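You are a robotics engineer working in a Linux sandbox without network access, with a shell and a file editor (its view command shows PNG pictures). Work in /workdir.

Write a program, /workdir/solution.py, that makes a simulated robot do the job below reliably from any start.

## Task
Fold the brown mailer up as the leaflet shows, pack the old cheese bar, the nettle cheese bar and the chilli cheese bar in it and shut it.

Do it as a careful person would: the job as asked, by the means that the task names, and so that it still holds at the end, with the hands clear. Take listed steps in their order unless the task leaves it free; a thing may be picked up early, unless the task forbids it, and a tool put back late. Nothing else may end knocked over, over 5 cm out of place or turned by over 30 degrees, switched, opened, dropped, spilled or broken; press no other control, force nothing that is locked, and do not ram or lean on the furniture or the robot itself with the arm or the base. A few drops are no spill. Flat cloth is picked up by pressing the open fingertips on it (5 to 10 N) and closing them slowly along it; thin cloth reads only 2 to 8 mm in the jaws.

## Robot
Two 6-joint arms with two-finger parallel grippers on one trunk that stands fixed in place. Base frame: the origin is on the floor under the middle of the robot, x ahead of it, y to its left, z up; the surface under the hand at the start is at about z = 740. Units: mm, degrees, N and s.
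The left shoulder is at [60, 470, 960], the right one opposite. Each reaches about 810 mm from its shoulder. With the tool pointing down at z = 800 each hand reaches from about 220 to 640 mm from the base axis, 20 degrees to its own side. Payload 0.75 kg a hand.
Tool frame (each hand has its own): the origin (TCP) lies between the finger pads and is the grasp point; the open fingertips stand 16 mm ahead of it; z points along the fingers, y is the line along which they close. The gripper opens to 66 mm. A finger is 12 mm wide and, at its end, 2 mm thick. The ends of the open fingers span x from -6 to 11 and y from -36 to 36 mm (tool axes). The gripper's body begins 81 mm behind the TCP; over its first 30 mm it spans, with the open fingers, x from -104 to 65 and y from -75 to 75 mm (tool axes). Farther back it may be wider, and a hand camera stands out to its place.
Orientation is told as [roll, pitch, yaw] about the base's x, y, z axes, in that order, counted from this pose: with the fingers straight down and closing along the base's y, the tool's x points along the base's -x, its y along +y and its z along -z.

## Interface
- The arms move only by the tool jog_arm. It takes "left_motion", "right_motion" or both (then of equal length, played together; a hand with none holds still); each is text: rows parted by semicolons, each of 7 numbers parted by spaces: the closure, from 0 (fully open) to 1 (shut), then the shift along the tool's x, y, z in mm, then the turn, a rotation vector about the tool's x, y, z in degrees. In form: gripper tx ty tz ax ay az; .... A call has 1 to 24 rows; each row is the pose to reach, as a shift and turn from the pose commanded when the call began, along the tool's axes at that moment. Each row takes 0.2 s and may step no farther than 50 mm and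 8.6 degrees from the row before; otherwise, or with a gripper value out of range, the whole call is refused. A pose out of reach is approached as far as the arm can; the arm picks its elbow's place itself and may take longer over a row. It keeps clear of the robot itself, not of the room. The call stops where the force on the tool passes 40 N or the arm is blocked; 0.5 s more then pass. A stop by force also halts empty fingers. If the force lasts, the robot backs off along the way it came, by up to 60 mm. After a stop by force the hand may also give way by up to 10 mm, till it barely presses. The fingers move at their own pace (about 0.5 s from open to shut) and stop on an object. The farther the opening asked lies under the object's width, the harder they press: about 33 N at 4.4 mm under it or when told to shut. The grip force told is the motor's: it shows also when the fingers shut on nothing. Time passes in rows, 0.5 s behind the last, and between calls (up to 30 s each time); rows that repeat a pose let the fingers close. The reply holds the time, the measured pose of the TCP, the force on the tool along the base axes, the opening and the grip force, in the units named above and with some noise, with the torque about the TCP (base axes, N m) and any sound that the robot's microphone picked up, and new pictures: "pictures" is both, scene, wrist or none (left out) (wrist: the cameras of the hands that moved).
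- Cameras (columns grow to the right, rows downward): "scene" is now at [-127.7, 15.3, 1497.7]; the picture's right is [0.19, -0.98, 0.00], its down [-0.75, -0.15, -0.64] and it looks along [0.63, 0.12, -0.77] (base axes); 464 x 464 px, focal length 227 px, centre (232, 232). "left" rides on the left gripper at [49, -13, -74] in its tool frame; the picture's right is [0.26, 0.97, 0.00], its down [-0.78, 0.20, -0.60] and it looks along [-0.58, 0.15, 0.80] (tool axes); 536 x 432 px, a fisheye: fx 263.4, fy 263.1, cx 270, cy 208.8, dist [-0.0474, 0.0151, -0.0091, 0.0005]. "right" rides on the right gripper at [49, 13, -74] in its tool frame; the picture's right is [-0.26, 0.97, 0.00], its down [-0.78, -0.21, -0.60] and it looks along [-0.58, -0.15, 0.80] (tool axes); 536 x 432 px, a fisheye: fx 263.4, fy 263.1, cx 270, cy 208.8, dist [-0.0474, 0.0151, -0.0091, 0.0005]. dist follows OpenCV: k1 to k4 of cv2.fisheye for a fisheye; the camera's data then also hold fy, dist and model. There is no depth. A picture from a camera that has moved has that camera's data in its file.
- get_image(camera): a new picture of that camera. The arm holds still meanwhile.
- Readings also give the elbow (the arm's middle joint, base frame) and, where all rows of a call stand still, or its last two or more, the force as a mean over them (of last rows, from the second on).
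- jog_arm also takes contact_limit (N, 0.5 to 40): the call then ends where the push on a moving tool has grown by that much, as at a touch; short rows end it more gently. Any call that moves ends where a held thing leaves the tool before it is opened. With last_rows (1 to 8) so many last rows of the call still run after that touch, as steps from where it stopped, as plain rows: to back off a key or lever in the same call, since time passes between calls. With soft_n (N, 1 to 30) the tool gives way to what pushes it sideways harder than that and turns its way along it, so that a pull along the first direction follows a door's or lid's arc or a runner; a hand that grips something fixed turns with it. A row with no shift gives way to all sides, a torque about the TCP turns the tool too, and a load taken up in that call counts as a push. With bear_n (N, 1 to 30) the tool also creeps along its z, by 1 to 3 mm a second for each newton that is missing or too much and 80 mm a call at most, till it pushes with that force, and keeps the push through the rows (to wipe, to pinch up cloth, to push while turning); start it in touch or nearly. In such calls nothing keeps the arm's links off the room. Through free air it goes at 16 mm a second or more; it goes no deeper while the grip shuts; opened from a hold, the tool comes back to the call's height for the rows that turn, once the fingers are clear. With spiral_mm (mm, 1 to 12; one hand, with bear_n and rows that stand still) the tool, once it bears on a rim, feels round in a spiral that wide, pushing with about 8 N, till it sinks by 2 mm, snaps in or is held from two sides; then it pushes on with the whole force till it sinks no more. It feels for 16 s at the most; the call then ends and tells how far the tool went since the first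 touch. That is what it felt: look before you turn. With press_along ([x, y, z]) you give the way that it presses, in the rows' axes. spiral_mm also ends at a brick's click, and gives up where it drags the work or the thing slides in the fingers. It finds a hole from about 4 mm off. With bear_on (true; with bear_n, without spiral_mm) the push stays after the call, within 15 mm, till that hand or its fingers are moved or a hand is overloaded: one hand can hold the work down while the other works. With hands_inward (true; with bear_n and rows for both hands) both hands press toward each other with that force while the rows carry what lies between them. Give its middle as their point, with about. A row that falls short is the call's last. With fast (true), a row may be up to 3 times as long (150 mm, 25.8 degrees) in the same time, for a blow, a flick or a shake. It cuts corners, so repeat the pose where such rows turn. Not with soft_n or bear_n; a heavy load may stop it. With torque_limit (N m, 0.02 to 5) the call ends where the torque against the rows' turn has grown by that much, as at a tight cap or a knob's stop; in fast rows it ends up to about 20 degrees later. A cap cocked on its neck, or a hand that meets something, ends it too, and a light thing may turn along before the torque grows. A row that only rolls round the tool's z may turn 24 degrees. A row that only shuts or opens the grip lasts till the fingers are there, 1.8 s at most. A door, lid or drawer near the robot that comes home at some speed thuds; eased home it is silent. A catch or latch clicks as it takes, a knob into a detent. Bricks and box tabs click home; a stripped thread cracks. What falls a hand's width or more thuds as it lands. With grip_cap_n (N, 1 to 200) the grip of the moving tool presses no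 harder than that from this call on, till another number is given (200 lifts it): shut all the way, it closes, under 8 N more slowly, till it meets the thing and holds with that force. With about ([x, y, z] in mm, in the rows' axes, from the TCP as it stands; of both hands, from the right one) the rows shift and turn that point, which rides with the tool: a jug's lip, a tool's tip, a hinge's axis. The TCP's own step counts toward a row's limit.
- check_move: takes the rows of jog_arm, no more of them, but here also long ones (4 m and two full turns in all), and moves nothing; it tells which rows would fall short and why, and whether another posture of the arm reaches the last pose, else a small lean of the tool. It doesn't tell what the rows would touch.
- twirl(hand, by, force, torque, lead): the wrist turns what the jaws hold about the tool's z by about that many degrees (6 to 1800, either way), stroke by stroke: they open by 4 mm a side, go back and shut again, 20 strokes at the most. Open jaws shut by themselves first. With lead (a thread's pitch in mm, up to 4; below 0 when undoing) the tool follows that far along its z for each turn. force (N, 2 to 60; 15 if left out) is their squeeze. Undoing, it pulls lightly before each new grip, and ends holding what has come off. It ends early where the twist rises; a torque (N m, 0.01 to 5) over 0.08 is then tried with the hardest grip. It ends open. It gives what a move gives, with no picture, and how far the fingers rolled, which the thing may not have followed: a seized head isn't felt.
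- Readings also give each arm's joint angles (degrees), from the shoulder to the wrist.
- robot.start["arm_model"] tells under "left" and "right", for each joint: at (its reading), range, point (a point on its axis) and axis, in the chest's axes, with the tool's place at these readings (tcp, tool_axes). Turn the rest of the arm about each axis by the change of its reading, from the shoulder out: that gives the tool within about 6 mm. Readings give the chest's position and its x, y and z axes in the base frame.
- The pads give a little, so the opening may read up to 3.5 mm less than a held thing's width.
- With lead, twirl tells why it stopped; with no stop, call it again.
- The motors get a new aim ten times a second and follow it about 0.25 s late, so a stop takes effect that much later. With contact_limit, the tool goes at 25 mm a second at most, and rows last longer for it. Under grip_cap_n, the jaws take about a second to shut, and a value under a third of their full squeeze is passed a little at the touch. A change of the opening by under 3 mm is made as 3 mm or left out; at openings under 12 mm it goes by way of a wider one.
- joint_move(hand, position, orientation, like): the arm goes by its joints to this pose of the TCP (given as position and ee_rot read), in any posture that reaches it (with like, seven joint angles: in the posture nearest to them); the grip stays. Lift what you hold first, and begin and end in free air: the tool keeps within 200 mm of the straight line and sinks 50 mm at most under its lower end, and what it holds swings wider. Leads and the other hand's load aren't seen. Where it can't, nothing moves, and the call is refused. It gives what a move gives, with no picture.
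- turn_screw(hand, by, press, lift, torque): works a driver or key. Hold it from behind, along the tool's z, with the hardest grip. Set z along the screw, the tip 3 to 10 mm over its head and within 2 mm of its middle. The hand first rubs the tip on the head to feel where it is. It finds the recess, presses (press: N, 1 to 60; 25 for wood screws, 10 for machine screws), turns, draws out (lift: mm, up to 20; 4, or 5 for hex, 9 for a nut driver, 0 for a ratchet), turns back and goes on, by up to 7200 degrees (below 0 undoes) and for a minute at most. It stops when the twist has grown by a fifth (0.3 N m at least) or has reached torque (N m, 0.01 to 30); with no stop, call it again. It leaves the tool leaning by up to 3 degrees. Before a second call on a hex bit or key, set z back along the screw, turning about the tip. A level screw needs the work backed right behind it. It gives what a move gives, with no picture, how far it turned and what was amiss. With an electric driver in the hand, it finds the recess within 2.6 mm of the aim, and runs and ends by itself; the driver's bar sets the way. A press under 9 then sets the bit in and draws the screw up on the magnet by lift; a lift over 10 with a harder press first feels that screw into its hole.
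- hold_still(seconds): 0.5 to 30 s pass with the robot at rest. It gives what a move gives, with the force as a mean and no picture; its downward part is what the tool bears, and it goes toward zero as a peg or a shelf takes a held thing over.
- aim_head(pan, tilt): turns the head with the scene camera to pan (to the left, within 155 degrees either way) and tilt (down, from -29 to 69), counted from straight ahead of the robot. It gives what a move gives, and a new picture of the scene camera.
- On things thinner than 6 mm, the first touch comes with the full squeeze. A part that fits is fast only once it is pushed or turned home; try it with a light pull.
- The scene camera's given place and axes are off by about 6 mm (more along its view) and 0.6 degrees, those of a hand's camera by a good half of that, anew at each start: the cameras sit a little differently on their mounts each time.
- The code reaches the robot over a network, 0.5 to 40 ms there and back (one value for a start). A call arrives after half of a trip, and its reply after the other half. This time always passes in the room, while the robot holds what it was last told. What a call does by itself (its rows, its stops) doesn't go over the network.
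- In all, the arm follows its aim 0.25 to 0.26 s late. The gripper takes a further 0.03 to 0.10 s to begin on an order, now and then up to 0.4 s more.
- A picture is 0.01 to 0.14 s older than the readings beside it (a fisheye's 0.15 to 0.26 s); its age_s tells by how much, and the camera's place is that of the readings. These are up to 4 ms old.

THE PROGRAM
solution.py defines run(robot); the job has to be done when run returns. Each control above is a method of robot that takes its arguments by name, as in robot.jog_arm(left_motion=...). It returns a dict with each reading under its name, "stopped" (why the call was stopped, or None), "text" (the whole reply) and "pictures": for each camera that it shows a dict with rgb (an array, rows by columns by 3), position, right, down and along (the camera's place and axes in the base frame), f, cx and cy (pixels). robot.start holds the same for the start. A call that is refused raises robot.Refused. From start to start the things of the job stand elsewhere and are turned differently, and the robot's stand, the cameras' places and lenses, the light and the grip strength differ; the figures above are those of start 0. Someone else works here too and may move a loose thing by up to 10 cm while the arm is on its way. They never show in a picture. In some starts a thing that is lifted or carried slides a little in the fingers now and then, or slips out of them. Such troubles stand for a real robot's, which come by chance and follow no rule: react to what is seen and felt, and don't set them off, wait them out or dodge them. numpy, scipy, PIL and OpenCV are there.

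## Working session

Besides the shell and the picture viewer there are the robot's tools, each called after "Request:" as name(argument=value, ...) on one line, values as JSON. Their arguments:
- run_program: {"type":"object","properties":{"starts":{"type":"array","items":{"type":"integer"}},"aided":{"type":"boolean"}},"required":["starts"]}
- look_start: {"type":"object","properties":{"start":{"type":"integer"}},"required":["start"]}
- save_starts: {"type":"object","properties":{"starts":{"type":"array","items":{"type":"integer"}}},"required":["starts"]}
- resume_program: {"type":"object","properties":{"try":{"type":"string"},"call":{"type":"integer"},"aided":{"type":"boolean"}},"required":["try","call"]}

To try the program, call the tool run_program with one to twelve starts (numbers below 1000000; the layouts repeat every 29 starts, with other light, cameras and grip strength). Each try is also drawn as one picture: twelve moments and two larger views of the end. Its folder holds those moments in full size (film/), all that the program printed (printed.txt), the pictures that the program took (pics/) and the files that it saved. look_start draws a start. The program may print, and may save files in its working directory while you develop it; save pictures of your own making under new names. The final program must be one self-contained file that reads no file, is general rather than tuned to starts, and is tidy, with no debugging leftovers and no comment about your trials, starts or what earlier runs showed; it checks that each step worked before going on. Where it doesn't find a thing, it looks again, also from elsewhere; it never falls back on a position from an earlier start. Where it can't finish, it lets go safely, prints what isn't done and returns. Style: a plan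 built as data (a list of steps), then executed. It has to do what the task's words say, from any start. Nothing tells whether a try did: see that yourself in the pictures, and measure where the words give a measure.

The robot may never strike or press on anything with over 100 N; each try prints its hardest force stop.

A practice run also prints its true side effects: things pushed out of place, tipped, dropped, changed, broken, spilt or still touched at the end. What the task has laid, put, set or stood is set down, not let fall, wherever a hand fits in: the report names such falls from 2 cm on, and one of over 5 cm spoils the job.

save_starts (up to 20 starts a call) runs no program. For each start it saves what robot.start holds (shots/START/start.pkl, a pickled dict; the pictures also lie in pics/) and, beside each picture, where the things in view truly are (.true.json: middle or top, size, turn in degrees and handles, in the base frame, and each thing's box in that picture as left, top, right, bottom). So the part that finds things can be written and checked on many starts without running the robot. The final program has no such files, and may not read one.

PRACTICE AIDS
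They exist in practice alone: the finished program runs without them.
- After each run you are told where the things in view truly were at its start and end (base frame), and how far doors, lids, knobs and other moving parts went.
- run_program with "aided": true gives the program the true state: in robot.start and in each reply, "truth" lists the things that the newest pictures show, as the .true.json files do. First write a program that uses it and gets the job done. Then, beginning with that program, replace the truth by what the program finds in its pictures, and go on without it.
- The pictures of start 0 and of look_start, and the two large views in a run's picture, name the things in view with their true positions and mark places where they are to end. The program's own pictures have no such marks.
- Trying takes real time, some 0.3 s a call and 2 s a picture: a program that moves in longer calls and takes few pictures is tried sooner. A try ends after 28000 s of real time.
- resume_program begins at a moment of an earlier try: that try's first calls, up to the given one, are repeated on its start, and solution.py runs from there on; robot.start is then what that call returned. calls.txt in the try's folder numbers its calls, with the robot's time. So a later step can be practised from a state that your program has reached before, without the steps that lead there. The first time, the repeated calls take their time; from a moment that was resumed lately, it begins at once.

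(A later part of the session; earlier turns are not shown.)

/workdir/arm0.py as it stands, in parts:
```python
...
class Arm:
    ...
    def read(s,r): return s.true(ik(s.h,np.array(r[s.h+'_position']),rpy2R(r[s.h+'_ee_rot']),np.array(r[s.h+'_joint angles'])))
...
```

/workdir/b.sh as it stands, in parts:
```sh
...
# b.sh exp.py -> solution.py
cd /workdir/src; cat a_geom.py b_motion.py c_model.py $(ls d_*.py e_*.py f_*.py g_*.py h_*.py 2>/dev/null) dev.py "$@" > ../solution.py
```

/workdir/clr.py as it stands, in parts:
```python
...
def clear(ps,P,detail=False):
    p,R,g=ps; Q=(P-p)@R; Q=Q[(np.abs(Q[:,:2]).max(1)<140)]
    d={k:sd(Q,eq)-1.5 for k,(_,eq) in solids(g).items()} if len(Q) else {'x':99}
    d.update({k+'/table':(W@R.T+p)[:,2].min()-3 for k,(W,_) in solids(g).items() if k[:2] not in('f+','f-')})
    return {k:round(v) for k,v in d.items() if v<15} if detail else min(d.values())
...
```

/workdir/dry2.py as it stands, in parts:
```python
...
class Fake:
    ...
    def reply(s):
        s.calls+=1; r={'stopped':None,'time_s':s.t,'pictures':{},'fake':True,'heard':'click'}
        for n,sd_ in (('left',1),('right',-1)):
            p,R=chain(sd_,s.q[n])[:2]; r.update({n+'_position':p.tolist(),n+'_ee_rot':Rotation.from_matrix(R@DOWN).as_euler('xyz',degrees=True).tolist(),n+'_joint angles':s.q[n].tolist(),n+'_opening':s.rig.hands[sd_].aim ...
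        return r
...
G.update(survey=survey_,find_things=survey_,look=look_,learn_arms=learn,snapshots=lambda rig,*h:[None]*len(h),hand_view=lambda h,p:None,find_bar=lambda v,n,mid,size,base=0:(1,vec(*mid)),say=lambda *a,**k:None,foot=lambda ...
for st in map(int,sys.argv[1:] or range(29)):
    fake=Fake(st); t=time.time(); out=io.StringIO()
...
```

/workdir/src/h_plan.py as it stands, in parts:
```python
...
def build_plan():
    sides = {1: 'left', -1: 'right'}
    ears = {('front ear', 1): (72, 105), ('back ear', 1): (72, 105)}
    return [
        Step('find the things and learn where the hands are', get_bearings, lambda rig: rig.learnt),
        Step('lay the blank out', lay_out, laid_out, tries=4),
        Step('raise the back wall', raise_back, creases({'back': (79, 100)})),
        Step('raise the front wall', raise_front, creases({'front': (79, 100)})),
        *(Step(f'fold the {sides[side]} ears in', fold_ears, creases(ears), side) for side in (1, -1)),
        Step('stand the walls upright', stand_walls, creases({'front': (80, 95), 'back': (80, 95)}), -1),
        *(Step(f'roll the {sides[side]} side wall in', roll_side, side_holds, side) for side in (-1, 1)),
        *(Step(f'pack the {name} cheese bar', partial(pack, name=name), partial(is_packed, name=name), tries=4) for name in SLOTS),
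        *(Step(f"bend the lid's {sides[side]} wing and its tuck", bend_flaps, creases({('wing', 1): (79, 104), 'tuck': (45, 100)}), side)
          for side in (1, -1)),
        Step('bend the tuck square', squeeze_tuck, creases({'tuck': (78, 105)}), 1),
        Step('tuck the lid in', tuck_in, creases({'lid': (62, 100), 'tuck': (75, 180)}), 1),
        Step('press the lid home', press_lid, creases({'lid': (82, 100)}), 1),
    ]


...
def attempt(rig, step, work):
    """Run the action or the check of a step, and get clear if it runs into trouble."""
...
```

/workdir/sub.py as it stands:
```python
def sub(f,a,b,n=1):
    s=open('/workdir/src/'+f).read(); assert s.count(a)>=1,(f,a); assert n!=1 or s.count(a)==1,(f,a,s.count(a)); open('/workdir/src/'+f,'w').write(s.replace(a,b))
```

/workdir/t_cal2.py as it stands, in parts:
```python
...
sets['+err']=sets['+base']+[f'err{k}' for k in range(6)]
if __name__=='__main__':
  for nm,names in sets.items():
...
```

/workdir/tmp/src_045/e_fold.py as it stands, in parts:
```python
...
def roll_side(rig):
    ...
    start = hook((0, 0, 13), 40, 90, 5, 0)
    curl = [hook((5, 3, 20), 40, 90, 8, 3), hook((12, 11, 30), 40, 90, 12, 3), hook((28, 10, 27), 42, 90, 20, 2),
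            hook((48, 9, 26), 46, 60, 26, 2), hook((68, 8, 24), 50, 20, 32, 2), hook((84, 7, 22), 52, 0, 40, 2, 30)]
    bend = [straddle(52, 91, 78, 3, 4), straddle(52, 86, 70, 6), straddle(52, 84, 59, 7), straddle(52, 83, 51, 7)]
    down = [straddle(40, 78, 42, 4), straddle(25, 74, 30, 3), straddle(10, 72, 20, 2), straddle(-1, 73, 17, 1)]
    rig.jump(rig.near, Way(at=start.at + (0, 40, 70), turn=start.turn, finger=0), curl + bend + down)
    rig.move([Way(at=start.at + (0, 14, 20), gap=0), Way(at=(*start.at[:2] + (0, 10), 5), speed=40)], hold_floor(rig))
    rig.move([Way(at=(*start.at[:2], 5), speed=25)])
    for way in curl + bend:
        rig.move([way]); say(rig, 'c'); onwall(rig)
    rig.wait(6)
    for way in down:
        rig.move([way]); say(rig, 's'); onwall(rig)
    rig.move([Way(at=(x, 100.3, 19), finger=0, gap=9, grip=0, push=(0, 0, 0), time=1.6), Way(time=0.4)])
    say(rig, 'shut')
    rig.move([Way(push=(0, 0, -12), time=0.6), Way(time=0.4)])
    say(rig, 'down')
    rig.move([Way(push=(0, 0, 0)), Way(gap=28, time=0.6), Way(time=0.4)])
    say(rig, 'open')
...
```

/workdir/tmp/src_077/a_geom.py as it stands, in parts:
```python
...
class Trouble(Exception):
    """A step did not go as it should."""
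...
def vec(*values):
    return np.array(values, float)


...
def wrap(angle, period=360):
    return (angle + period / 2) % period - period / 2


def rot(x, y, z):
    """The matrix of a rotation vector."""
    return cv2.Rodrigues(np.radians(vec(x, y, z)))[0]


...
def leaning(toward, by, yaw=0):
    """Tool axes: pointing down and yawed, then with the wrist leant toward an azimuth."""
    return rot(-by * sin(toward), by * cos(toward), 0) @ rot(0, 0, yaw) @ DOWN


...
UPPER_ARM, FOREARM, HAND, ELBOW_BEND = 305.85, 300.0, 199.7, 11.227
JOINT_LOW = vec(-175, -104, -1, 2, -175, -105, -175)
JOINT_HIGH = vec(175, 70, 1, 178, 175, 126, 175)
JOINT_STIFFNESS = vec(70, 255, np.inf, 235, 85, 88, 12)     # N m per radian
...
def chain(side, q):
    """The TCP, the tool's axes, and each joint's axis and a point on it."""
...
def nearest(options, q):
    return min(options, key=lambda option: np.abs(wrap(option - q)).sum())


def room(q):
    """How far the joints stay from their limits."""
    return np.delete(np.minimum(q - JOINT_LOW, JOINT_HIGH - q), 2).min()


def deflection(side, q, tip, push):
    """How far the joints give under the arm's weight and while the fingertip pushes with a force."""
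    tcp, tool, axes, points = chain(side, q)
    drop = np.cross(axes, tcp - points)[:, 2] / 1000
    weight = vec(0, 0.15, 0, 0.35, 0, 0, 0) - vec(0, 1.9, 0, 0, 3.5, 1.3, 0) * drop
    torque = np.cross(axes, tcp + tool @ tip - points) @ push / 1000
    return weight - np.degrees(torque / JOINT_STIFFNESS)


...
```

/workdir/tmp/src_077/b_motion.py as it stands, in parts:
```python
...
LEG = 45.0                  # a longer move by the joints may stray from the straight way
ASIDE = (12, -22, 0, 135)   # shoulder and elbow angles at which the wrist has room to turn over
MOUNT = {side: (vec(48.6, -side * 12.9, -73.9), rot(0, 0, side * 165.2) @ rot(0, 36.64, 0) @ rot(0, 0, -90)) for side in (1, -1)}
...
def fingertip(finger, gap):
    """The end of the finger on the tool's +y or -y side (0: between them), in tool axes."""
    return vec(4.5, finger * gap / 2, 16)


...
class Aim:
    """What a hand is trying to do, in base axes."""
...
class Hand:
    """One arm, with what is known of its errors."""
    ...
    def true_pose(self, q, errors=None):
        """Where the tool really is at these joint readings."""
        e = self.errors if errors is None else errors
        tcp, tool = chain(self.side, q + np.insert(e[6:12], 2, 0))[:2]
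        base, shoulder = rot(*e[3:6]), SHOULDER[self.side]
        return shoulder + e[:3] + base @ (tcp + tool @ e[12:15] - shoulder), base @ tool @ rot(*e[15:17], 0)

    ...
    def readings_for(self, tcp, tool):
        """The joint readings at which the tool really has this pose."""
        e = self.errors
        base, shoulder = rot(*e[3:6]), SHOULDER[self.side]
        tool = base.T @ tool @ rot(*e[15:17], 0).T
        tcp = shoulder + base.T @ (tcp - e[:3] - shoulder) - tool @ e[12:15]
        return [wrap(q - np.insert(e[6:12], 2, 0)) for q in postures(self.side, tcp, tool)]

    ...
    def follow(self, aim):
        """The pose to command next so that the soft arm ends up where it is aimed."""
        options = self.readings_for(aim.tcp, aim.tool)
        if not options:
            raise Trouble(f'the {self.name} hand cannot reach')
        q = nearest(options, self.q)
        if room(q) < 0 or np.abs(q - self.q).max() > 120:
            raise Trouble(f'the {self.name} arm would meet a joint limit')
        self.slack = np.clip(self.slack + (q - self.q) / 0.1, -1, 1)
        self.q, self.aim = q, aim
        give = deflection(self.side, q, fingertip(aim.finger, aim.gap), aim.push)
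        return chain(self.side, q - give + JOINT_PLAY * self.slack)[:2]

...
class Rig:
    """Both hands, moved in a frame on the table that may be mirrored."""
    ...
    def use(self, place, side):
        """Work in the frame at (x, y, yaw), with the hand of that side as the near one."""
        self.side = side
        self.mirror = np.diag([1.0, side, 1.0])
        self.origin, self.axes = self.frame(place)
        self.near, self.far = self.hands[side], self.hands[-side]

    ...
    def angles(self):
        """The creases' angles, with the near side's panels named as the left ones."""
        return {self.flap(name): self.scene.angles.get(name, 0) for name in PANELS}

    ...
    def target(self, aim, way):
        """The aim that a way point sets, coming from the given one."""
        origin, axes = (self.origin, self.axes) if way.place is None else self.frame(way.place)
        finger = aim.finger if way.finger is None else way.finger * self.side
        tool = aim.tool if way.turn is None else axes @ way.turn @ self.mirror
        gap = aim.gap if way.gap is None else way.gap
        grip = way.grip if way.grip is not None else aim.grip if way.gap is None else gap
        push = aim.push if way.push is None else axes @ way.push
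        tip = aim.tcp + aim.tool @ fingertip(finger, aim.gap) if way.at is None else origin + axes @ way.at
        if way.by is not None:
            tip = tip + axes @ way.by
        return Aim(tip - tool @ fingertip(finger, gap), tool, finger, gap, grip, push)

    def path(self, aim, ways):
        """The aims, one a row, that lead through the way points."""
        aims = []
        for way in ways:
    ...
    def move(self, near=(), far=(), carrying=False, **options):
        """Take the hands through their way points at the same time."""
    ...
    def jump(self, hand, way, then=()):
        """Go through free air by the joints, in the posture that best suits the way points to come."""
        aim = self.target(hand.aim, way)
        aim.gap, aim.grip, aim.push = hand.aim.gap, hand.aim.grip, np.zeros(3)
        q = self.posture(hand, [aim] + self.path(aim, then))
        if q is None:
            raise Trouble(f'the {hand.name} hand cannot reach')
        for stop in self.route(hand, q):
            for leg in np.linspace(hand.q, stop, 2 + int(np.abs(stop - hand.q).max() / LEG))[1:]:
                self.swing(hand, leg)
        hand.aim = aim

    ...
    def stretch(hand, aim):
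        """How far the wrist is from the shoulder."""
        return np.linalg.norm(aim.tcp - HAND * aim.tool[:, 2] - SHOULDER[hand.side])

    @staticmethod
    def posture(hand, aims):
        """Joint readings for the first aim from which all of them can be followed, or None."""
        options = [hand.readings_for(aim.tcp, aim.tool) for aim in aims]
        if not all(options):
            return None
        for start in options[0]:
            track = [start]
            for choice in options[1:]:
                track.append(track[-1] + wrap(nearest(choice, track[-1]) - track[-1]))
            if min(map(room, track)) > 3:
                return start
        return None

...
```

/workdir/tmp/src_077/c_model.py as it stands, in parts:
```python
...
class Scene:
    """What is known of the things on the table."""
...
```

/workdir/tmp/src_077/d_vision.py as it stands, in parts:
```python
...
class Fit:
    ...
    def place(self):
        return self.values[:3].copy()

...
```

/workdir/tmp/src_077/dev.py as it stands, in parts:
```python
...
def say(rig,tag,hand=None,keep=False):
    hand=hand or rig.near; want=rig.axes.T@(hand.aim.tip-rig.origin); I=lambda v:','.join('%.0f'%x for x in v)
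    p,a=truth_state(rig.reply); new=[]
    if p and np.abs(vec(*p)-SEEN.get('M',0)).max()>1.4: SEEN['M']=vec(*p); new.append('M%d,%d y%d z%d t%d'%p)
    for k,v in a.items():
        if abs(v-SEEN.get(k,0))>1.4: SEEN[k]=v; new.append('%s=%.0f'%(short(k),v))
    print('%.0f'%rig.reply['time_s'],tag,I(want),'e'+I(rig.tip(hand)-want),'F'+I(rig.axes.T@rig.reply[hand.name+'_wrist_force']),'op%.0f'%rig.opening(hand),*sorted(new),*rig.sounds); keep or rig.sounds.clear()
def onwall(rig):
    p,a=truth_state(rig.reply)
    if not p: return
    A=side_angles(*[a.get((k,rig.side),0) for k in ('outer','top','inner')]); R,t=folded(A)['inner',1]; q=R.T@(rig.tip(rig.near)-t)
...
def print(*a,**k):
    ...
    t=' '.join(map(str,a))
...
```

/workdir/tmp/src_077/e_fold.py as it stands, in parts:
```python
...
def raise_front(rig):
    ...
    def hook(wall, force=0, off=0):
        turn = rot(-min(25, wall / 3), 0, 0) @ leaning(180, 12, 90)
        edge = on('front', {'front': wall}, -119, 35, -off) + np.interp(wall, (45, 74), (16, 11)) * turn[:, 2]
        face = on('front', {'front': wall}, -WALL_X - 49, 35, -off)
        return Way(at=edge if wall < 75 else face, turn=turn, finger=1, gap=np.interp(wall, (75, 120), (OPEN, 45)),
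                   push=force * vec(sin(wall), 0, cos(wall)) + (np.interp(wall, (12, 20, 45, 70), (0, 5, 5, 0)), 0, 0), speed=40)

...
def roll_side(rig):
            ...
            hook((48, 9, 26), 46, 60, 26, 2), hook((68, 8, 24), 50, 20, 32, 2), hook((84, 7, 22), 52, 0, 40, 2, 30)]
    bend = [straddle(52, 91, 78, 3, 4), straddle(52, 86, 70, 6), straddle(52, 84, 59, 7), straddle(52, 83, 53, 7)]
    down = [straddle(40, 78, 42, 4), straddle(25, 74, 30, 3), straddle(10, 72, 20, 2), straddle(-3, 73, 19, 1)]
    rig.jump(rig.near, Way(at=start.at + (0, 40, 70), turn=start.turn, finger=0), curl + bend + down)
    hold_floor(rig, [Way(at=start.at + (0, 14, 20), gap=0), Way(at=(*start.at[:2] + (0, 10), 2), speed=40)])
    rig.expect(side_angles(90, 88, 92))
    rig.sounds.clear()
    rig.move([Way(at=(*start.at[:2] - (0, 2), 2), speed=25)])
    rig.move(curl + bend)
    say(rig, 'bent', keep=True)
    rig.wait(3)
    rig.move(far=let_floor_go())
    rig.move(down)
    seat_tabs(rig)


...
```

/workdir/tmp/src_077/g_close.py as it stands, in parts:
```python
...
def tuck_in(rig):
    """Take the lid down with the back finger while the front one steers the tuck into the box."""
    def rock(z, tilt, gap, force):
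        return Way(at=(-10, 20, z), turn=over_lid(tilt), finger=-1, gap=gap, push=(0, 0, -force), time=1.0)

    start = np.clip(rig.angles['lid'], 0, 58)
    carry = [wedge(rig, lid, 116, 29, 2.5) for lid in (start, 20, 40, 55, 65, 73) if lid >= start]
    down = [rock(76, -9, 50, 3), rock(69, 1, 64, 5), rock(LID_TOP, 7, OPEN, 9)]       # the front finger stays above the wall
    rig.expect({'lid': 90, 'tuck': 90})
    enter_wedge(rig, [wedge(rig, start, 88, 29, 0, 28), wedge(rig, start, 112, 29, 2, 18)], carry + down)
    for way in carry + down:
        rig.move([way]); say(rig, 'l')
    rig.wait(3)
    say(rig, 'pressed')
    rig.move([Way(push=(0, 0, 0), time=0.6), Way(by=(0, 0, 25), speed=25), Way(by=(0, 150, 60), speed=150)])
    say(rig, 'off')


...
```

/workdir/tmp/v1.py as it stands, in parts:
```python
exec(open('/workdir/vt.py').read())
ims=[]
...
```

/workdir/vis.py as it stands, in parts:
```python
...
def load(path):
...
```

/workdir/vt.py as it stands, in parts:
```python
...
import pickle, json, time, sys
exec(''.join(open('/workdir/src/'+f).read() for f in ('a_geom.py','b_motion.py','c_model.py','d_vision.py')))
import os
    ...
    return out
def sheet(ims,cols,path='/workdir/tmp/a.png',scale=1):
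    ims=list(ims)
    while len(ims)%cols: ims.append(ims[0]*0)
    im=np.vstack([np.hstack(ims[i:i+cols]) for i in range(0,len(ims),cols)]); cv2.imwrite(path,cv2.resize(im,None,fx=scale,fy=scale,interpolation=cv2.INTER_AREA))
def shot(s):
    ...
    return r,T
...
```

```bash
cd /workdir && for d in runs/074_* runs/078_*; do grep -A4 "bent -25" $d/log.txt | awk -v d=${d#runs/} '/bent/{printf "\n%s %s %s %s |", d,$4,$5,$6; for(i=7;i<=NF;i++) if($i~/^[LR][it]=/) printf " %s",$i} /shut|light|open/{printf " %s%s",$1,$2}'; done | cut -c1-170; echo
```

```text
074_start0 e2,1,-1 F-4,6,10 op36 | Ri=40 Rt=86 shut(90.3,70.2,109.9) light(90.3,80.2,100.1) open(89.6,80.4,98.8)
074_start0 e2,0,-3 F-3,4,7 op35 | Li=33 Lt=94 shut(90.3,73.1,107.1) light(90.3,80.9,99.5) open(89.6,81.0,98.2)
074_start11 e1,-1,0 F-4,4,11 op37 | Ri=48 Rt=79 shut(90.3,70.0,110.0) light(90.0,80.4,100.0) open(89.6,80.5,98.7)
074_start11 e1,2,-3 F-2,5,7 op36 | Li=34 Lt=92 shut(90.3,73.0,107.2) light(89.9,80.6,99.7) open(89.6,80.7,98.5)
074_start19 e2,-0,1 F-3,5,10 op36 | Ri=49 Rt=78 shut(90.3,70.0,110.1) light(90.2,79.9,100.4) open(89.6,79.9,99.3)
074_start19 e-0,1,-3 F-3,4,8 op36 | Li=32 Lt=96 shut(90.3,73.7,106.5) light(90.2,80.1,100.3) open(89.6,80.2,99.0)
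074_start22 e1,-0,-1 F-3,6,8 op35 | Ri=40 Rt=87 shut(90.3,69.6,110.4) light(90.4,78.9,101.4) open(89.6,79.5,99.7)
074_start22 e1,1,-3 F-3,3,8 op35 | Li=34 Lt=94 shut(90.3,72.5,107.7) light(90.3,80.4,99.9) open(89.6,80.6,98.6)
074_start3 e1,-0,-0 F-3,3,8 op36 | Ri=37 Rt=88 shut(90.3,69.4,110.6) light(90.0,80.4,99.9) open(89.6,80.5,98.7)
074_start3 e2,2,-2 F-6,7,12 op34 | Li=65 Lt=66 shut(90.3,70.0,110.1) light(90.4,78.1,102.2) open(89.6,77.7,101.5)
074_start7 e2,3,-3 F-3,11,14 op32 | Ri=57 Rt=82 shut(90.3,70.0,110.1) light(89.7,79.2,101.1) open(89.6,78.9,100.3)
074_start7 e1,3,-4 F-4,7,10 op33 | Li=39 Lt=99 shut(90.3,73.3,106.9) light(89.9,81.2,99.2) open(89.6,81.3,97.9)
078_start1 e1,-1,-0 F-2,4,8 op36 | Ri=38 Rt=86 shut(90.3,69.5,110.6) light(90.2,80.3,100.0) open(89.6,80.4,98.8)
078_start1 e1,1,-3 F-2,3,7 op36 | Li=31 Lt=96 shut(90.3,73.2,107.0) light(90.3,81.0,99.4) open(89.6,81.1,98.1)
078_start10 e1,-1,-0 F-3,4,8 op36 | Ri=51 Rt=76 shut(90.3,69.7,110.3) light(90.0,80.5,99.8) open(89.6,80.5,98.8)
078_start10 e2,2,-3 F-1,5,7 op36 | Li=30 Lt=96 shut(90.3,72.9,107.3) light(89.7,80.7,99.7) open(89.6,80.8,98.5)
078_start13 e2,-1,-1 F-3,4,8 op36 | Ri=40 Rt=84 shut(90.3,70.2,109.9) light(90.0,80.2,100.2) open(89.6,80.3,98.9)
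078_start13 e1,1,-2 F-3,3,7 op36 | Li=34 Lt=90 shut(90.3,72.7,107.5) light(89.7,80.5,99.9) open(89.6,80.6,98.6)
078_start4 e0,-0,-1 F-5,3,10 op36 | Ri=36 Rt=90 shut(90.3,69.7,110.3) light(90.4,72.9,107.3) open(89.6,77.4,101.7)
078_start4 e0,2,-2 F-2,5,7 op35 | Li=32 Lt=94 shut(90.3,73.1,107.1) light(90.1,80.5,99.9) open(89.6,80.6,98.6)
078_start5 e0,-0,-1 F-5,5,10 op36 | Ri=59 Rt=68 shut(90.3,69.6,110.4) light(89.7,79.6,100.8) open(89.6,79.2,99.9)
078_start5 e2,2,-1 F-2,5,8 op36 | Li=109 Lt=18 shut(90.5,48.4,125.9) light(90.4,50.4,123.5) open(88.5,35.3,117.3)
078_start5 e4,-12,31 F-5,16,36 op31 | Li=74 Lt=42 shut(73.6,42.9,72.3)
078_start6 e1,0,-0 F-5,6,10 op35 | Ri=39 Rt=88 shut(90.3,69.4,110.6) light(90.4,80.2,100.2) open(89.6,80.2,99.0)
078_start6 e0,-0,-4 F-2,3,6 op35 | Li=31 Lt=97 shut(90.3,73.0,107.2) light(90.0,80.6,99.8) open(89.6,80.7,98.5)
078_start8 e1,1,0 F-3,5,9 op34 | Ri=42 Rt=82 shut(90.3,70.0,110.1) light(90.1,80.5,99.9) open(89.6,80.5,98.7)
078_start8 e1,1,-4 F-5,5,8 op36 | Li=32 Lt=97 shut(90.3,72.6,107.6) light(90.1,80.6,99.8) open(89.6,80.7,98.5)
078_start9 e1,-0,-2 F-5,4,9 op36 | Ri=39 Rt=89 shut(90.3,69.8,110.2) light(90.4,79.5,100.9) open(89.6,79.6,99.6)
078_start9 e2,3,-5 F-2,4,6 op34 | Li=31 Lt=94 shut(90.3,73.4,106.8) light(89.7,80.3,100.0) open(89.6,80.5,98.7)
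```

```bash
cd /workdir
cat > tmp/k1.py <<'E'
import sys; sys.path.insert(0,'/workdir')
exec(open('/workdir/vt.py').read())
exec(''.join(open('/workdir/src/'+f).read() for f in ('e_fold.py','f_pack.py','g_close.py')))
class Stop(Exception): pass
class R:
    start=shot(0)[0]
def mk(run,n):
    k=pickle.load(open(f'/workdir/runs/{run}/state{n:02d}.pkl','rb'))
    rig=Rig(R,Scene(**k['scene'])); rig.lead=k['lead']
    for s,h in rig.hands.items():
        h.errors,h.mount,h.q,h.command,h.slack,a=k['hands'][s]; h.aim=Aim(**a)
    return rig,k
def report(rig,hand,way,then):
    aim=rig.target(hand.aim,way); aims=[aim]+rig.path(aim,then)
    st=[rig.stretch(hand,a) for a in aims]
    options=[hand.readings_for(a.tcp,a.tool) for a in aims]
    out='stretch %.0f@%d/%d'%(max(st),np.argmax(st),len(st))
    if all(options):
        for start in options[0]:
            track=[start]
            for c in options[1:]: track.append(track[-1]+wrap(nearest(c,track[-1])-track[-1]))
            r=[room(q) for q in track]; i=int(np.argmin(r)); out+=' | room %.0f@%d %s'%(r[i],i,np.round(track[i]))
    return out
if __name__=='__main__':
    import glob
    for run,step,fn,side in (('078_start4','tuck the lid in',tuck_in,1),('078_start4','tuck the lid in',tuck_in,-1),('078_start1','tuck the lid in',tuck_in,1),('078_start8','tuck the lid in',tuck_in,1),('078_start2','raise the back wall',raise_back,1)):
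        ns=[i+1 for i,f in enumerate(sorted(glob.glob(f'/workdir/runs/{run}/state*.pkl'))) if pickle.load(open(f,'rb'))['step']==step]
        rig,k=mk(run,ns[-1]); rig.use(rig.scene.place,side); print(run,step,ns,rig.scene.place)
        def jump(hand,way,then=()):
            if then: print('  ',report(rig,hand,way,then)); raise Stop
        rig.jump=jump
        try: fn(rig)
        except Stop: pass
E
python3 tmp/k1.py
```

```text
078_start4 tuck the lid in [17, 18, 19] [390.64  -7.02   8.67]
   stretch 537@0/48 | room -11@32 [ 59.  31.   0.  99. -31.  24. 186.] | room -36@32 [  59.   31.    0.   99. -211.  -19.    6.]
078_start4 tuck the lid in [17, 18, 19] [390.64  -7.02   8.67]
   stretch 569@0/48 | room 28@7 [ 43.  42.   0.  54.  19.  71. 119.] | room -2@32 [  56.   28.    0.  105. -177.  -13.  -53.]
078_start1 tuck the lid in [16] [389.31   0.55  -1.45]
   stretch 555@0/48 | room 17@32 [ 57.  28.   0. 104. -18.  14. 158.] | room -23@32 [  57.   28.    0.  104. -198.  -15.  -22.]
078_start8 tuck the lid in [16] [379.99   2.88  -7.39]
   stretch 557@0/47 | room 32@7 [ 43.  38.   0.  60.  23.  68. 115.] | room -5@31 [  56.   27.    0.  106. -180.  -12.  -49.]
078_start2 raise the back wall [3, 4, 5] [298.95  62.07   5.61]
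   stretch 487@18/49 | room -61@48 [  36.   35.    0.  125.  141.   36. -236.] | room 0@18 [  24.   49.    0.   85. -134.  -82.  175.]
```

```bash
cd /workdir && cat > tmp/k2.py <<'E'
import pickle,glob,numpy as np,collections
np.set_printoptions(precision=1,suppress=True,linewidth=200)
P=collections.OrderedDict(); E=[]
for run in sorted(glob.glob('runs/074_*')+glob.glob('runs/078_*')):
    seen=set()
    for f in sorted(glob.glob(run+'/state*.pkl')):
        k=pickle.load(open(f,'rb'))
        if k['scene']['place'] is None or k['step'] in seen: continue
        seen.add(k['step']); P.setdefault(k['step'],[]).append(k['scene']['place']*(1,k['lead'],k['lead']))
    E+=[h[0] for h in k['hands'].values()]
for s,v in P.items(): v=np.array(v); print('%-45s'%s,len(v),v.mean(0),v.min(0),v.max(0))
E=np.array(E); print(E.mean(0)); print(E.std(0)); print(np.abs(E).max(0)); np.save('tmp/errors.npy',E)
E
python3 tmp/k2.py; for d in runs/078_*; do grep -h -A2 "slid" $d/log.txt | grep -v "^==" | cut -c1-90 | tr '\n' ' '; echo; done
```

```text
lay the blank out                             15 [332.3  20.2  -1.9] [ 255.5 -138.1  -26.7] [377.2  99.2  31.1]
raise the back wall                           15 [298.5  68.6   6.8] [292.4  61.5   4.6] [307.1  74.   11.5]
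raise the front wall                          14 [371.    7.1  -3. ] [365.    3.   -5.3] [377.4  11.5  -0.1]
fold the left ears in                         14 [373.2   5.3  -3. ] [366.4   1.3  -5. ] [379.5  10.1  -0.1]
fold the right ears in                        14 [372.9   5.3  -3. ] [365.4   1.6  -5. ] [379.3  10.2  -0.2]
stand the walls upright                       14 [374.5   5.9  -2.6] [366.    2.8  -7.9] [383.   10.4   2.6]
roll the right side wall in                   14 [374.5   5.8  -2.6] [366.2   2.6  -7.8] [383.2  10.7   2.5]
roll the left side wall in                    14 [379.5   5.9  -2.8] [367.8  -1.   -8.4] [389.3  12.1   1.8]
pack the old cheese bar                       13 [384.7   3.6  -3.3] [373.4  -2.1  -8.5] [395.9  10.1   1.9]
pack the nettle cheese bar                    12 [385.3   3.1  -3.2] [373.7  -3.2  -8.5] [396.1  11.1   2. ]
pack the chilli cheese bar                    11 [384.7   3.1  -3.7] [373.9  -3.1  -8.4] [396.2  10.7   1.1]
bend the lid's left wing and its tuck         11 [384.8   3.3  -3.7] [374.   -3.   -8.6] [396.1  10.8   1.1]
bend the lid's right wing and its tuck        11 [385.8   4.1  -3.9] [375.   -2.3  -8.6] [397.6   9.1   0.9]
tuck the lid in                               11 [387.3   3.5  -3.9] [380.   -4.2  -8.7] [398.7   9.4   1. ]
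bend the tuck square                          7 [386.5   3.7  -4.1] [375.5  -1.7  -8.9] [398.1  10.4   1.1]
press the lid home                            4 [390.3   0.8  -2.9] [383.   -2.2  -7.4] [400.2   2.8   1. ]
[ 0.   0.  -0.5 -0.1  0.5  0.  -0.1  0.3 -0.4 -0.5  0.3 -0.6 -0.7  0.2 -0.6  0.  -0. ]
[0.5 1.6 1.9 0.3 0.3 0.3 0.6 0.4 0.3 2.2 1.4 2.5 0.1 0.2 0.3 0.1 0.2]
[1.1 2.7 7.5 0.6 1.2 0.6 1.7 1.1 0.9 5.4 3.3 6.6 1.  0.6 1.2 0.4 0.4]
153 slid 367,231,73 e-1,0,-1 F5,-4,-4 op66 M302,75 y5 z742 t0 162 LOOK 300,74,5 d-0.0,-0.7,0.0 m0.96/1161  
222 slid 401,67,73 e0,2,-2 F6,-6,-4 op66 M298,-71 y-8 z742 t0 231 LOOK 297,-71,-8 d-0.7,-0.4,-0.2 m0.97/1221  
155 slid 367,231,73 e-0,1,0 F5,-4,-5 op66 M300,64 y6 z742 t0 164 LOOK 299,65,7 d-0.6,-0.7,0.3 m0.97/1211  
194 slid 367,231,73 e-1,-1,1 F6,-4,-5 op66 M301,66 y7 z742 t0 203 LOOK 298,64,7 d0.2,0.3,0.2 m0.97/1226  
255 slid 401,67,73 e1,1,-2 F6,-6,-4 op66 M298,-72 y-7 z742 t0 264 LOOK 302,-71,-7 d-1.0,0.5,-0.4 m0.96/1246  
219 slid 367,231,73 e-1,1,2 F5,-4,-3 op66 M295,69 y6 z742 t0 228 LOOK 298,71,7 d-1.0,0.2,0.6 m0.95/1183  
183 slid 367,231,73 e-1,2,-1 F5,-3,-4 op66 M295,64 y12 z742 t0 192 LOOK 295,62,12 d0.1,0.1,0.3 m0.96/1069  
184 slid 367,231,73 e0,1,2 F6,-3,-5 op66 M293,61 y9 z742 t0 193 LOOK 295,61,9 d-0.5,-0.7,0.7 m0.96/1153  
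269 slid 401,67,73 e-0,1,-2 F6,-6,-5 op66 M289,-65 y-7 z742 t0 278 LOOK 294,-67,-6 d-0.2,0.1,-0.2 m0.93/1097  
```

```bash
cd /workdir && cat > dry3.py <<'E'
"""kinematic margins of the steps under scattered places and arm errors: python3 dry3.py N [step words]"""
import sys, pickle, glob, collections, io, contextlib, copy
src=open('dry2.py').read(); exec(src[:src.index('for st in map')])
N=int(sys.argv[1]); words=sys.argv[2:]; rng=np.random.default_rng(1); E=np.load('tmp/errors.npy')
Fake.check=lambda *a:None
def swing(rig,hand,q,splits=3):
    hand.q,hand.command,hand.slack=q,chain(hand.side,q)[:2],np.zeros(7); hand.aim=Aim(*hand.true_pose(q),gap=hand.aim.gap,grip=hand.aim.grip); fake.q[hand.name]=q; rig.reply=fake.reply()
Rig.swing=swing; Rig.route=lambda rig,h,q:[q]
ROOM=[]
def follow(h,aim):
    q0=h.q; r=_follow(h,aim); ROOM.append((room(h.q),605-Rig.stretch(h,aim),-np.abs(h.q-q0).max())); return r
Hand.follow=follow
states={}
for f in sorted(glob.glob('runs/078_start1/state*.pkl')):
    k=pickle.load(open(f,'rb')); states.setdefault(k['step'],k)
for step in build_plan()[2:]:
    if words and not any(w in step.name for w in words) or step.name not in states: continue
    k=states[step.name]; bad=[]; worst=np.full(3,999.)
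    for i in range(N):
        fake=Fake(1); rig=Rig(fake,Scene(**copy.deepcopy(k['scene']))); rig.lead=rng.choice((1,-1))
        mid=vec(298,69,7) if 'back wall' in step.name else vec(372,6,-3) if 'raise' in step.name or 'ears' in step.name else vec(384,4,-3)
        rig.scene.place=(mid+rng.uniform(-1,1,3)*((12,12,6) if 'back wall' in step.name else (20,18,10)))*(1,rig.lead,rig.lead); p=rig.scene.place.copy()
        for h in rig.hands.values(): h.errors=E.mean(0)+1.2*E.std(0)*rng.normal(size=17)
        out=io.StringIO(); ROOM.clear()
        with contextlib.redirect_stdout(out): attempt(rig,step,step.action)
        t=[l for l in out.getvalue().split('\n') if l.startswith(step.name)]
        if t: bad.append('%s %s'%(np.round(p),t[0][len(step.name)+6:]))
        elif ROOM: worst=np.minimum(worst,np.min(ROOM,0))
    print(step.name,'bad %d/%d'%(len(bad),N),'room,reach,rate',worst,*bad[:4],flush=True)
E
python3 dry3.py 40 raise ears stand > tmp/d3a.txt 2>&1 & python3 dry3.py 40 roll lid tuck "old ch" > tmp/d3b.txt 2>&1; wait; cat tmp/d3a.txt tmp/d3b.txt | cut -c1-330
```

```text
raise the back wall bad 3/40 room,reach,rate [  3.1  80.7 -14.3] [305. -67.  -6.] right hand cannot reach [302. -59.  -7.] right hand cannot reach [308.  72.   3.] left hand cannot reach
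raise the front wall bad 7/40 room,reach,rate [ 2.6 43.4 -6.7] [387.  -3.  -4.] right hand cannot reach [383.  11.  -5.] right hand cannot reach [374. -20.  -4.] right hand cannot reach [367.   7.  -5.] right hand cannot reach
fold the left ears in bad 0/40 room,reach,rate [  4.2 120.  -10. ]
fold the right ears in bad 0/40 room,reach,rate [  8.8  94.6 -10.1]
stand the walls upright bad 0/40 room,reach,rate [ 12.8  38.5 -11.7]
roll the right side wall in bad 0/40 room,reach,rate [ 17.3  95.2 -45.2]
roll the left side wall in bad 0/40 room,reach,rate [ 13.9 101.4 -43.2]
pack the old cheese bar bad 4/40 room,reach,rate [  4.    8.8 -15.4] [390. -21.   2.] left hand cannot reach [378. -18.  10.] left hand cannot reach [399.  -7.   8.] left hand cannot reach [402.  -6.  10.] left hand cannot reach
bend the lid's left wing and its tuck bad 1/40 room,reach,rate [  4.5 118.8 -17.7] [381. -19.   9.] left hand cannot reach
bend the lid's right wing and its tuck bad 0/40 room,reach,rate [ 26.3 105.6 -17.6]
bend the tuck square bad 0/40 room,reach,rate [23.9 22.1 -9.5]
tuck the lid in bad 20/40 room,reach,rate [ 10.1  21.7 -13.8] [389.   6.  13.] left hand cannot reach [375.  12.  -2.] left hand cannot reach [364.   1.  11.] left hand cannot reach [364. -12.   3.] left hand cannot reach
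press the lid home bad 0/40 room,reach,rate [18.4 68.1 -7.1]
```

```bash
cd /workdir && python3 - <<'E'
s=open('dry3.py').read()
s=s.replace("states={}","""import traceback
_jump=Rig.jump; WHY=[]
def jump(rig,hand,way,then=()):
    try: return _jump(rig,hand,way,then)
    except Trouble:
        aim=rig.target(hand.aim,way); aims=[aim]+rig.path(aim,then); st=[rig.stretch(hand,a) for a in aims]; options=[hand.readings_for(a.tcp,a.tool) for a in aims]
        out='/'.join(f.name for f in traceback.extract_stack()[-3:-1])+' st%.0f@%d/%d'%(max(st),np.argmax(st),len(st)); rs=[]
        if all(options):
            for start in options[0]:
                track=[start]
                for c in options[1:]: track.append(track[-1]+wrap(nearest(c,track[-1])-track[-1]))
                r=[room(q) for q in track]; i=int(np.argmin(r)); rs.append((r[i],' room%.0f@%d %s'%(r[i],i,np.round(np.delete(track[i],2)))))
            out+=max(rs)[1]
        WHY.append(out); raise
Rig.jump=jump
states={}""")
s=s.replace("t[0][len(step.name)+6:]))","WHY.pop() if WHY else t[0][len(step.name)+6:]))").replace("*bad[:4],flush=True","*['\\n    '+b for b in bad[:5]],flush=True")
open('dry3.py','w').write(s)
E
python3 dry3.py 60 raise > tmp/d3a.txt 2>&1 & python3 dry3.py 50 "left wing" "old ch" > tmp/d3b.txt 2>&1; wait; cat tmp/d3a.txt tmp/d3b.txt | cut -c1-330
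```

```text
raise the back wall bad 4/60 room,reach,rate [  3.1  77.3 -14.3] 
    [305. -67.  -6.] attempt/raise_back st487@18/49 room-0@18 [  22.   50.   84. -124.  -81.  175.] 
    [302. -59.  -7.] attempt/raise_back st484@18/49 room1@18 [  22.   48.   86. -129.  -81.  174.] 
    [308.  72.   3.] attempt/raise_back st503@18/49 room2@18 [  20.   50.   80. -128.  -87.  173.] 
    [305.  60.   7.] attempt/raise_back st487@18/49 room2@18 [  22.   50.   84. -129.  -81.  173.]
raise the front wall bad 11/60 room,reach,rate [ 1.6 43.  -6.7] 
    [358.   6.  -7.] attempt/raise_front st465@0/30 room2@8 [ 69.  38.  93. -13.  41. 173.] 
    [370. -17.  -6.] attempt/raise_front st447@0/30 room0@8 [ 65.  35.  97. -16.  37. 175.] 
    [364.  -5.   3.] attempt/raise_front st460@0/30 room-1@8 [ 68.  38.  92. -10.  39. 176.] 
    [355.   6.   0.] attempt/raise_front st450@0/30 room-0@8 [ 67.  36.  96. -12.  38. 175.] 
    [374. -15.  -4.] attempt/raise_front st447@0/30 room-2@8 [ 64.  36.  98. -16.  40. 177.]
pack the old cheese bar bad 1/50 room,reach,rate [  2.8   7.  -17.4] 
    [397. -21.  -4.] attempt/pack st595@15/21 room2@20 [ 61.  68.  34. 170. -73.  63.]
bend the lid's left wing and its tuck bad 6/50 room,reach,rate [  4.7 100.6 -18. ] 
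    [382. -20.  12.] bend_flaps/crease st398@4/25 room-1@20 [ 49.  31. 126. 176.  68. -89.] 
    [378. -10.  10.] bend_flaps/crease st395@4/25 room1@20 [ 47.  30. 128. 174.  69. -93.] 
    [371. -20.  11.] bend_flaps/crease st393@4/25 room-3@20 [ 49.  29. 127. 178.  67. -86.] 
    [381.   3.  11.] bend_flaps/crease st389@4/25 room-3@20 [ 45.  28. 129. 178.  66. -87.] 
    [370. -14.  11.] bend_flaps/crease st388@4/25 room-4@20 [ 48.  30. 129. 179.  73. -90.]
```

```bash
cd /workdir && python3 - <<'E'
from sub import sub
sub('b_motion.py','''        options = self.readings_for(aim.tcp, aim.tool)
        if not options:
            raise Trouble(f'the {self.name} hand cannot reach')
        q = nearest(options, self.q)
        if room(q) < 0 or np.abs(q - self.q).max() > 120:
            raise Trouble(f'the {self.name} arm would meet a joint limit')
        self.slack''','''        tool = aim.tool
        for _ in range(3):      # near a joint's limit the tool's turn gives way, not the fingertip's place
            options = self.readings_for(aim.tip - tool @ fingertip(aim.finger, aim.gap), tool)
            if not options:
                raise Trouble(f'the {self.name} hand cannot reach')
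            q = self.q + wrap(nearest(options, self.q) - self.q)
            if not -LEEWAY - 3 < room(q) < 2.5:
                break
            tool = self.true_pose(np.clip(q, JOINT_LOW + 3, JOINT_HIGH - 3))[1]
        if room(q) < 0 or np.abs(q - self.q).max() > 120:
            raise Trouble(f'the {self.name} arm would meet a joint limit')
        self.slack''')
sub('b_motion.py','''ASIDE = (12''','''LEEWAY = 8.0                # by how much a way may ask for more than a joint's limit
ASIDE = (12''')
sub('b_motion.py','''        q = self.posture(hand, [aim] + self.path(aim, then))
        if q is None:
''','''        aims = [aim] + self.path(aim, then)
        q = self.posture(hand, aims)
        if q is None:
            q = self.posture(hand, aims, -LEEWAY)
        if q is None:
''')
sub('b_motion.py','''    def posture(hand, aims):''','''    def posture(hand, aims, margin=3):''')
sub('b_motion.py','''            if min(map(room, track)) > 3:''','''            if room(start) > 3 and min(map(room, track)) > margin:''')
E
./b.sh; cat > tmp/k3.py <<'E'
import sys; sys.path.insert(0,'/workdir/tmp')
from k1 import *
import k1
rig,k=mk('078_start4',17)
for lean in (25,20,15,10):
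  k1.over_lid=lambda tilt: rot(0,tilt,0)@leaning(90,np.interp(tilt,(-15,0),(lean,25)),90)
  for place in ((385,0,0),(385,12,9),(370,12,9),(400,-12,9),(400,-12,-9),(370,12,-9)):
        rig.use(place,1)
        def jump(hand,way,then=()):
            if then: print(lean,place,report(rig,hand,way,then).rsplit('|',1)[0]); raise Stop
        rig.jump=jump
        try: tuck_in(rig)
        except Stop: pass
E
python3 tmp/k3.py
```

```text
25 (385, 0, 0) stretch 548@0/48 | room 10@32 [ 56.  29.   0. 104. -18.  18. 165.] 
25 (385, 12, 9) stretch 453@30/31 | room -15@15 [ 59.  28.   0. 105. -35.  22. 190.] 
25 (370, 12, 9) stretch 443@30/31 | room -20@15 [ 60.  27.   0. 106. -38.  22. 195.] 
25 (400, -12, 9) stretch 481@30/31 | room -9@15 [ 58.  32.   0.  97. -29.  25. 184.] 
25 (400, -12, -9) stretch 500@30/31 | room 30@30 [ 45.  40.   0.  79.  35.  56. 114.] 
25 (370, 12, -9) stretch 462@30/31 | room 36@30 [ 46.  34.   0.  91.  37.  51. 111.] 
20 (385, 0, 0) stretch 470@30/31 | room 6@15 [ 58.  30.   0. 100. -21.  25. 169.] 
20 (385, 12, 9) stretch 453@30/31 | room -11@15 [ 60.  29.   0. 100. -30.  30. 186.] 
20 (370, 12, 9) stretch 443@30/31 | room -15@15 [ 62.  28.   0. 102. -32.  30. 190.] 
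20 (400, -12, 9) stretch 481@30/31 | room -7@15 [ 59.  34.   0.  92. -26.  33. 182.] 
20 (400, -12, -9) stretch 500@30/31 | room 30@30 [ 45.  40.   0.  79.  35.  56. 114.] 
20 (370, 12, -9) stretch 462@30/31 | room 27@15 [ 56.  26.   0. 106.  -9.  20. 148.] 
15 (385, 0, 0) stretch 470@30/31 | room 5@15 [ 59.  31.   0.  96. -22.  33. 170.] 
15 (385, 12, 9) stretch 460@9/31 | room -9@15 [ 61.  31.   0.  96. -27.  37. 184.] 
15 (370, 12, 9) stretch 453@9/31 | room -12@15 [ 63.  30.   0.  98. -28.  37. 187.] 
15 (400, -12, 9) stretch 488@9/31 | room -5@15 [ 60.  36.   0.  88. -24.  41. 180.] 
15 (400, -12, -9) stretch 500@30/31 | room 25@15 [ 56.  33.   0.  93. -12.  31. 150.] 
15 (370, 12, -9) stretch 462@30/31 | room 19@15 [ 57.  27.   0. 103. -16.  27. 156.] 
10 (385, 0, 0) stretch 479@9/31 | room 4@15 [ 60.  33.   0.  91. -22.  41. 171.] 
10 (385, 12, 9) stretch 477@9/31 | room -7@15 [ 62.  33.   0.  91. -25.  45. 182.] 
10 (370, 12, 9) stretch 470@9/31 | room -10@15 [ 63.  32.   0.  93. -26.  45. 185.] 
10 (400, -12, 9) stretch 505@9/31 | room -4@15 [ 61.  38.   0.  82. -23.  49. 179.] 
10 (400, -12, -9) stretch 500@30/31 | room 20@15 [ 57.  34.   0.  89. -16.  38. 155.] 
10 (370, 12, -9) stretch 462@30/31 | room 14@15 [ 59.  29.   0.  99. -20.  34. 161.] 
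```

```bash
cd /workdir && python3 - <<'E'
from sub import sub
sub('g_close.py','''    start = np.clip(rig.angles['lid'], 0, 58)
''','''    rig.use(rig.scene.place, -1 if rig.scene.place[2] > 0 else 1)       # the other hand's wrist would run out of turn
    start = np.clip(rig.angles['lid'], 0, 58)
''')
sub('e_fold.py','''    rig.move(curl + bend)
''','''    for way in curl + bend:
        rig.move([way]); say(rig, 'c', keep=True); onwall(rig)
''')
E
./b.sh; python3 dry3.py 40 raise > tmp/d3a.txt 2>&1 & python3 dry3.py 40 "left wing" "old ch" "lid in" > tmp/d3b.txt 2>&1; wait; cat tmp/d3a.txt tmp/d3b.txt | cut -c1-230; grep -n "^==" runs/078_start5/log.txt | head -12; python3 res.py 078_start5 9 1
```

```text
raise the back wall bad 0/40 room,reach,rate [  2.7  80.7 -14.3]
raise the front wall bad 5/40 room,reach,rate [ 2.6 43.4 -6.9] 
    [383.  11.  -5.] attempt/raise_front st474@0/30 room0@8 [ 64.  41.  89. -17.  40. 175.] 
    [374. -20.  -4.] attempt/raise_front st442@0/30 room2@8 [ 66.  35.  99. -19.  36. 173.] 
    [367.   7.  -5.] attempt/raise_front st466@0/30 room-3@8 [ 66.  38.  92. -14.  43. 178.] 
    [370. -17.  -6.] attempt/raise_front st447@0/30 room0@8 [ 65.  35.  97. -16.  37. 175.] 
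    [364.  -5.   3.] attempt/raise_front st460@0/30 room-1@8 [ 68.  38.  92. -10.  39. 176.]
pack the old cheese bar bad 0/40 room,reach,rate [  2.6   7.  -17.4]
bend the lid's left wing and its tuck bad 0/40 room,reach,rate [  2.7 105.3 -18. ]
tuck the lid in bad 0/40 room,reach,rate [  3.2  20.4 -15.6]
1:== 0 find the things and learn where the hands are lead 1
8:== 85 lay the blank out lead 1
30:== 228 raise the back wall lead 1
41:== 335 raise the front wall lead 1
49:== 418 fold the left ears in lead 1
56:== 487 fold the right ears in lead 1
63:== 556 stand the walls upright lead 1
68:== 599 roll the right side wall in lead 1
80:== 704 roll the left side wall in lead 1
98:== 845 roll the left side wall in lead 1
104:== 910 roll the left side wall in lead 1
078_start5 roll the left side wall in call 473
```

```bash
cd /workdir && python3 - <<'E'
from sub import sub
sub('a_geom.py','vec(-175, -104, -1, 2,','vec(-175, -104, -175, 2,')
sub('a_geom.py','vec(175, 70, 1, 178,','vec(175, 70, 175, 178,')
sub('a_geom.py','np.delete(np.minimum(q - JOINT_LOW, JOINT_HIGH - q), 2).min()','np.minimum(q - JOINT_LOW, JOINT_HIGH - q).min()')
sub('a_geom.py','''def deflection(''','''def limited(q):
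    return np.clip(q, JOINT_LOW + 3, JOINT_HIGH - 3)


def deflection(''')
sub('b_motion.py','np.clip(q, JOINT_LOW + 3, JOINT_HIGH - 3))[1]','limited(q))[1]')
sub('b_motion.py','''            if room(start) > 3 and min(map(room, track)) > margin:
                return start''','''            if min(map(room, track)) > margin:
                return limited(start)''')
sub('e_fold.py','@ leaning(180, 12, 90)\n','@ leaning(180, 12, 87)\n')
E
./b.sh; python3 dry3.py 60 "raise the front" | cut -c1-230;  python3 res.py 078_start5 9 1
```

```text
raise the front wall bad 0/60 room,reach,rate [ 2.5 43.4 -7. ]
078_start5 roll the left side wall in call 473
```

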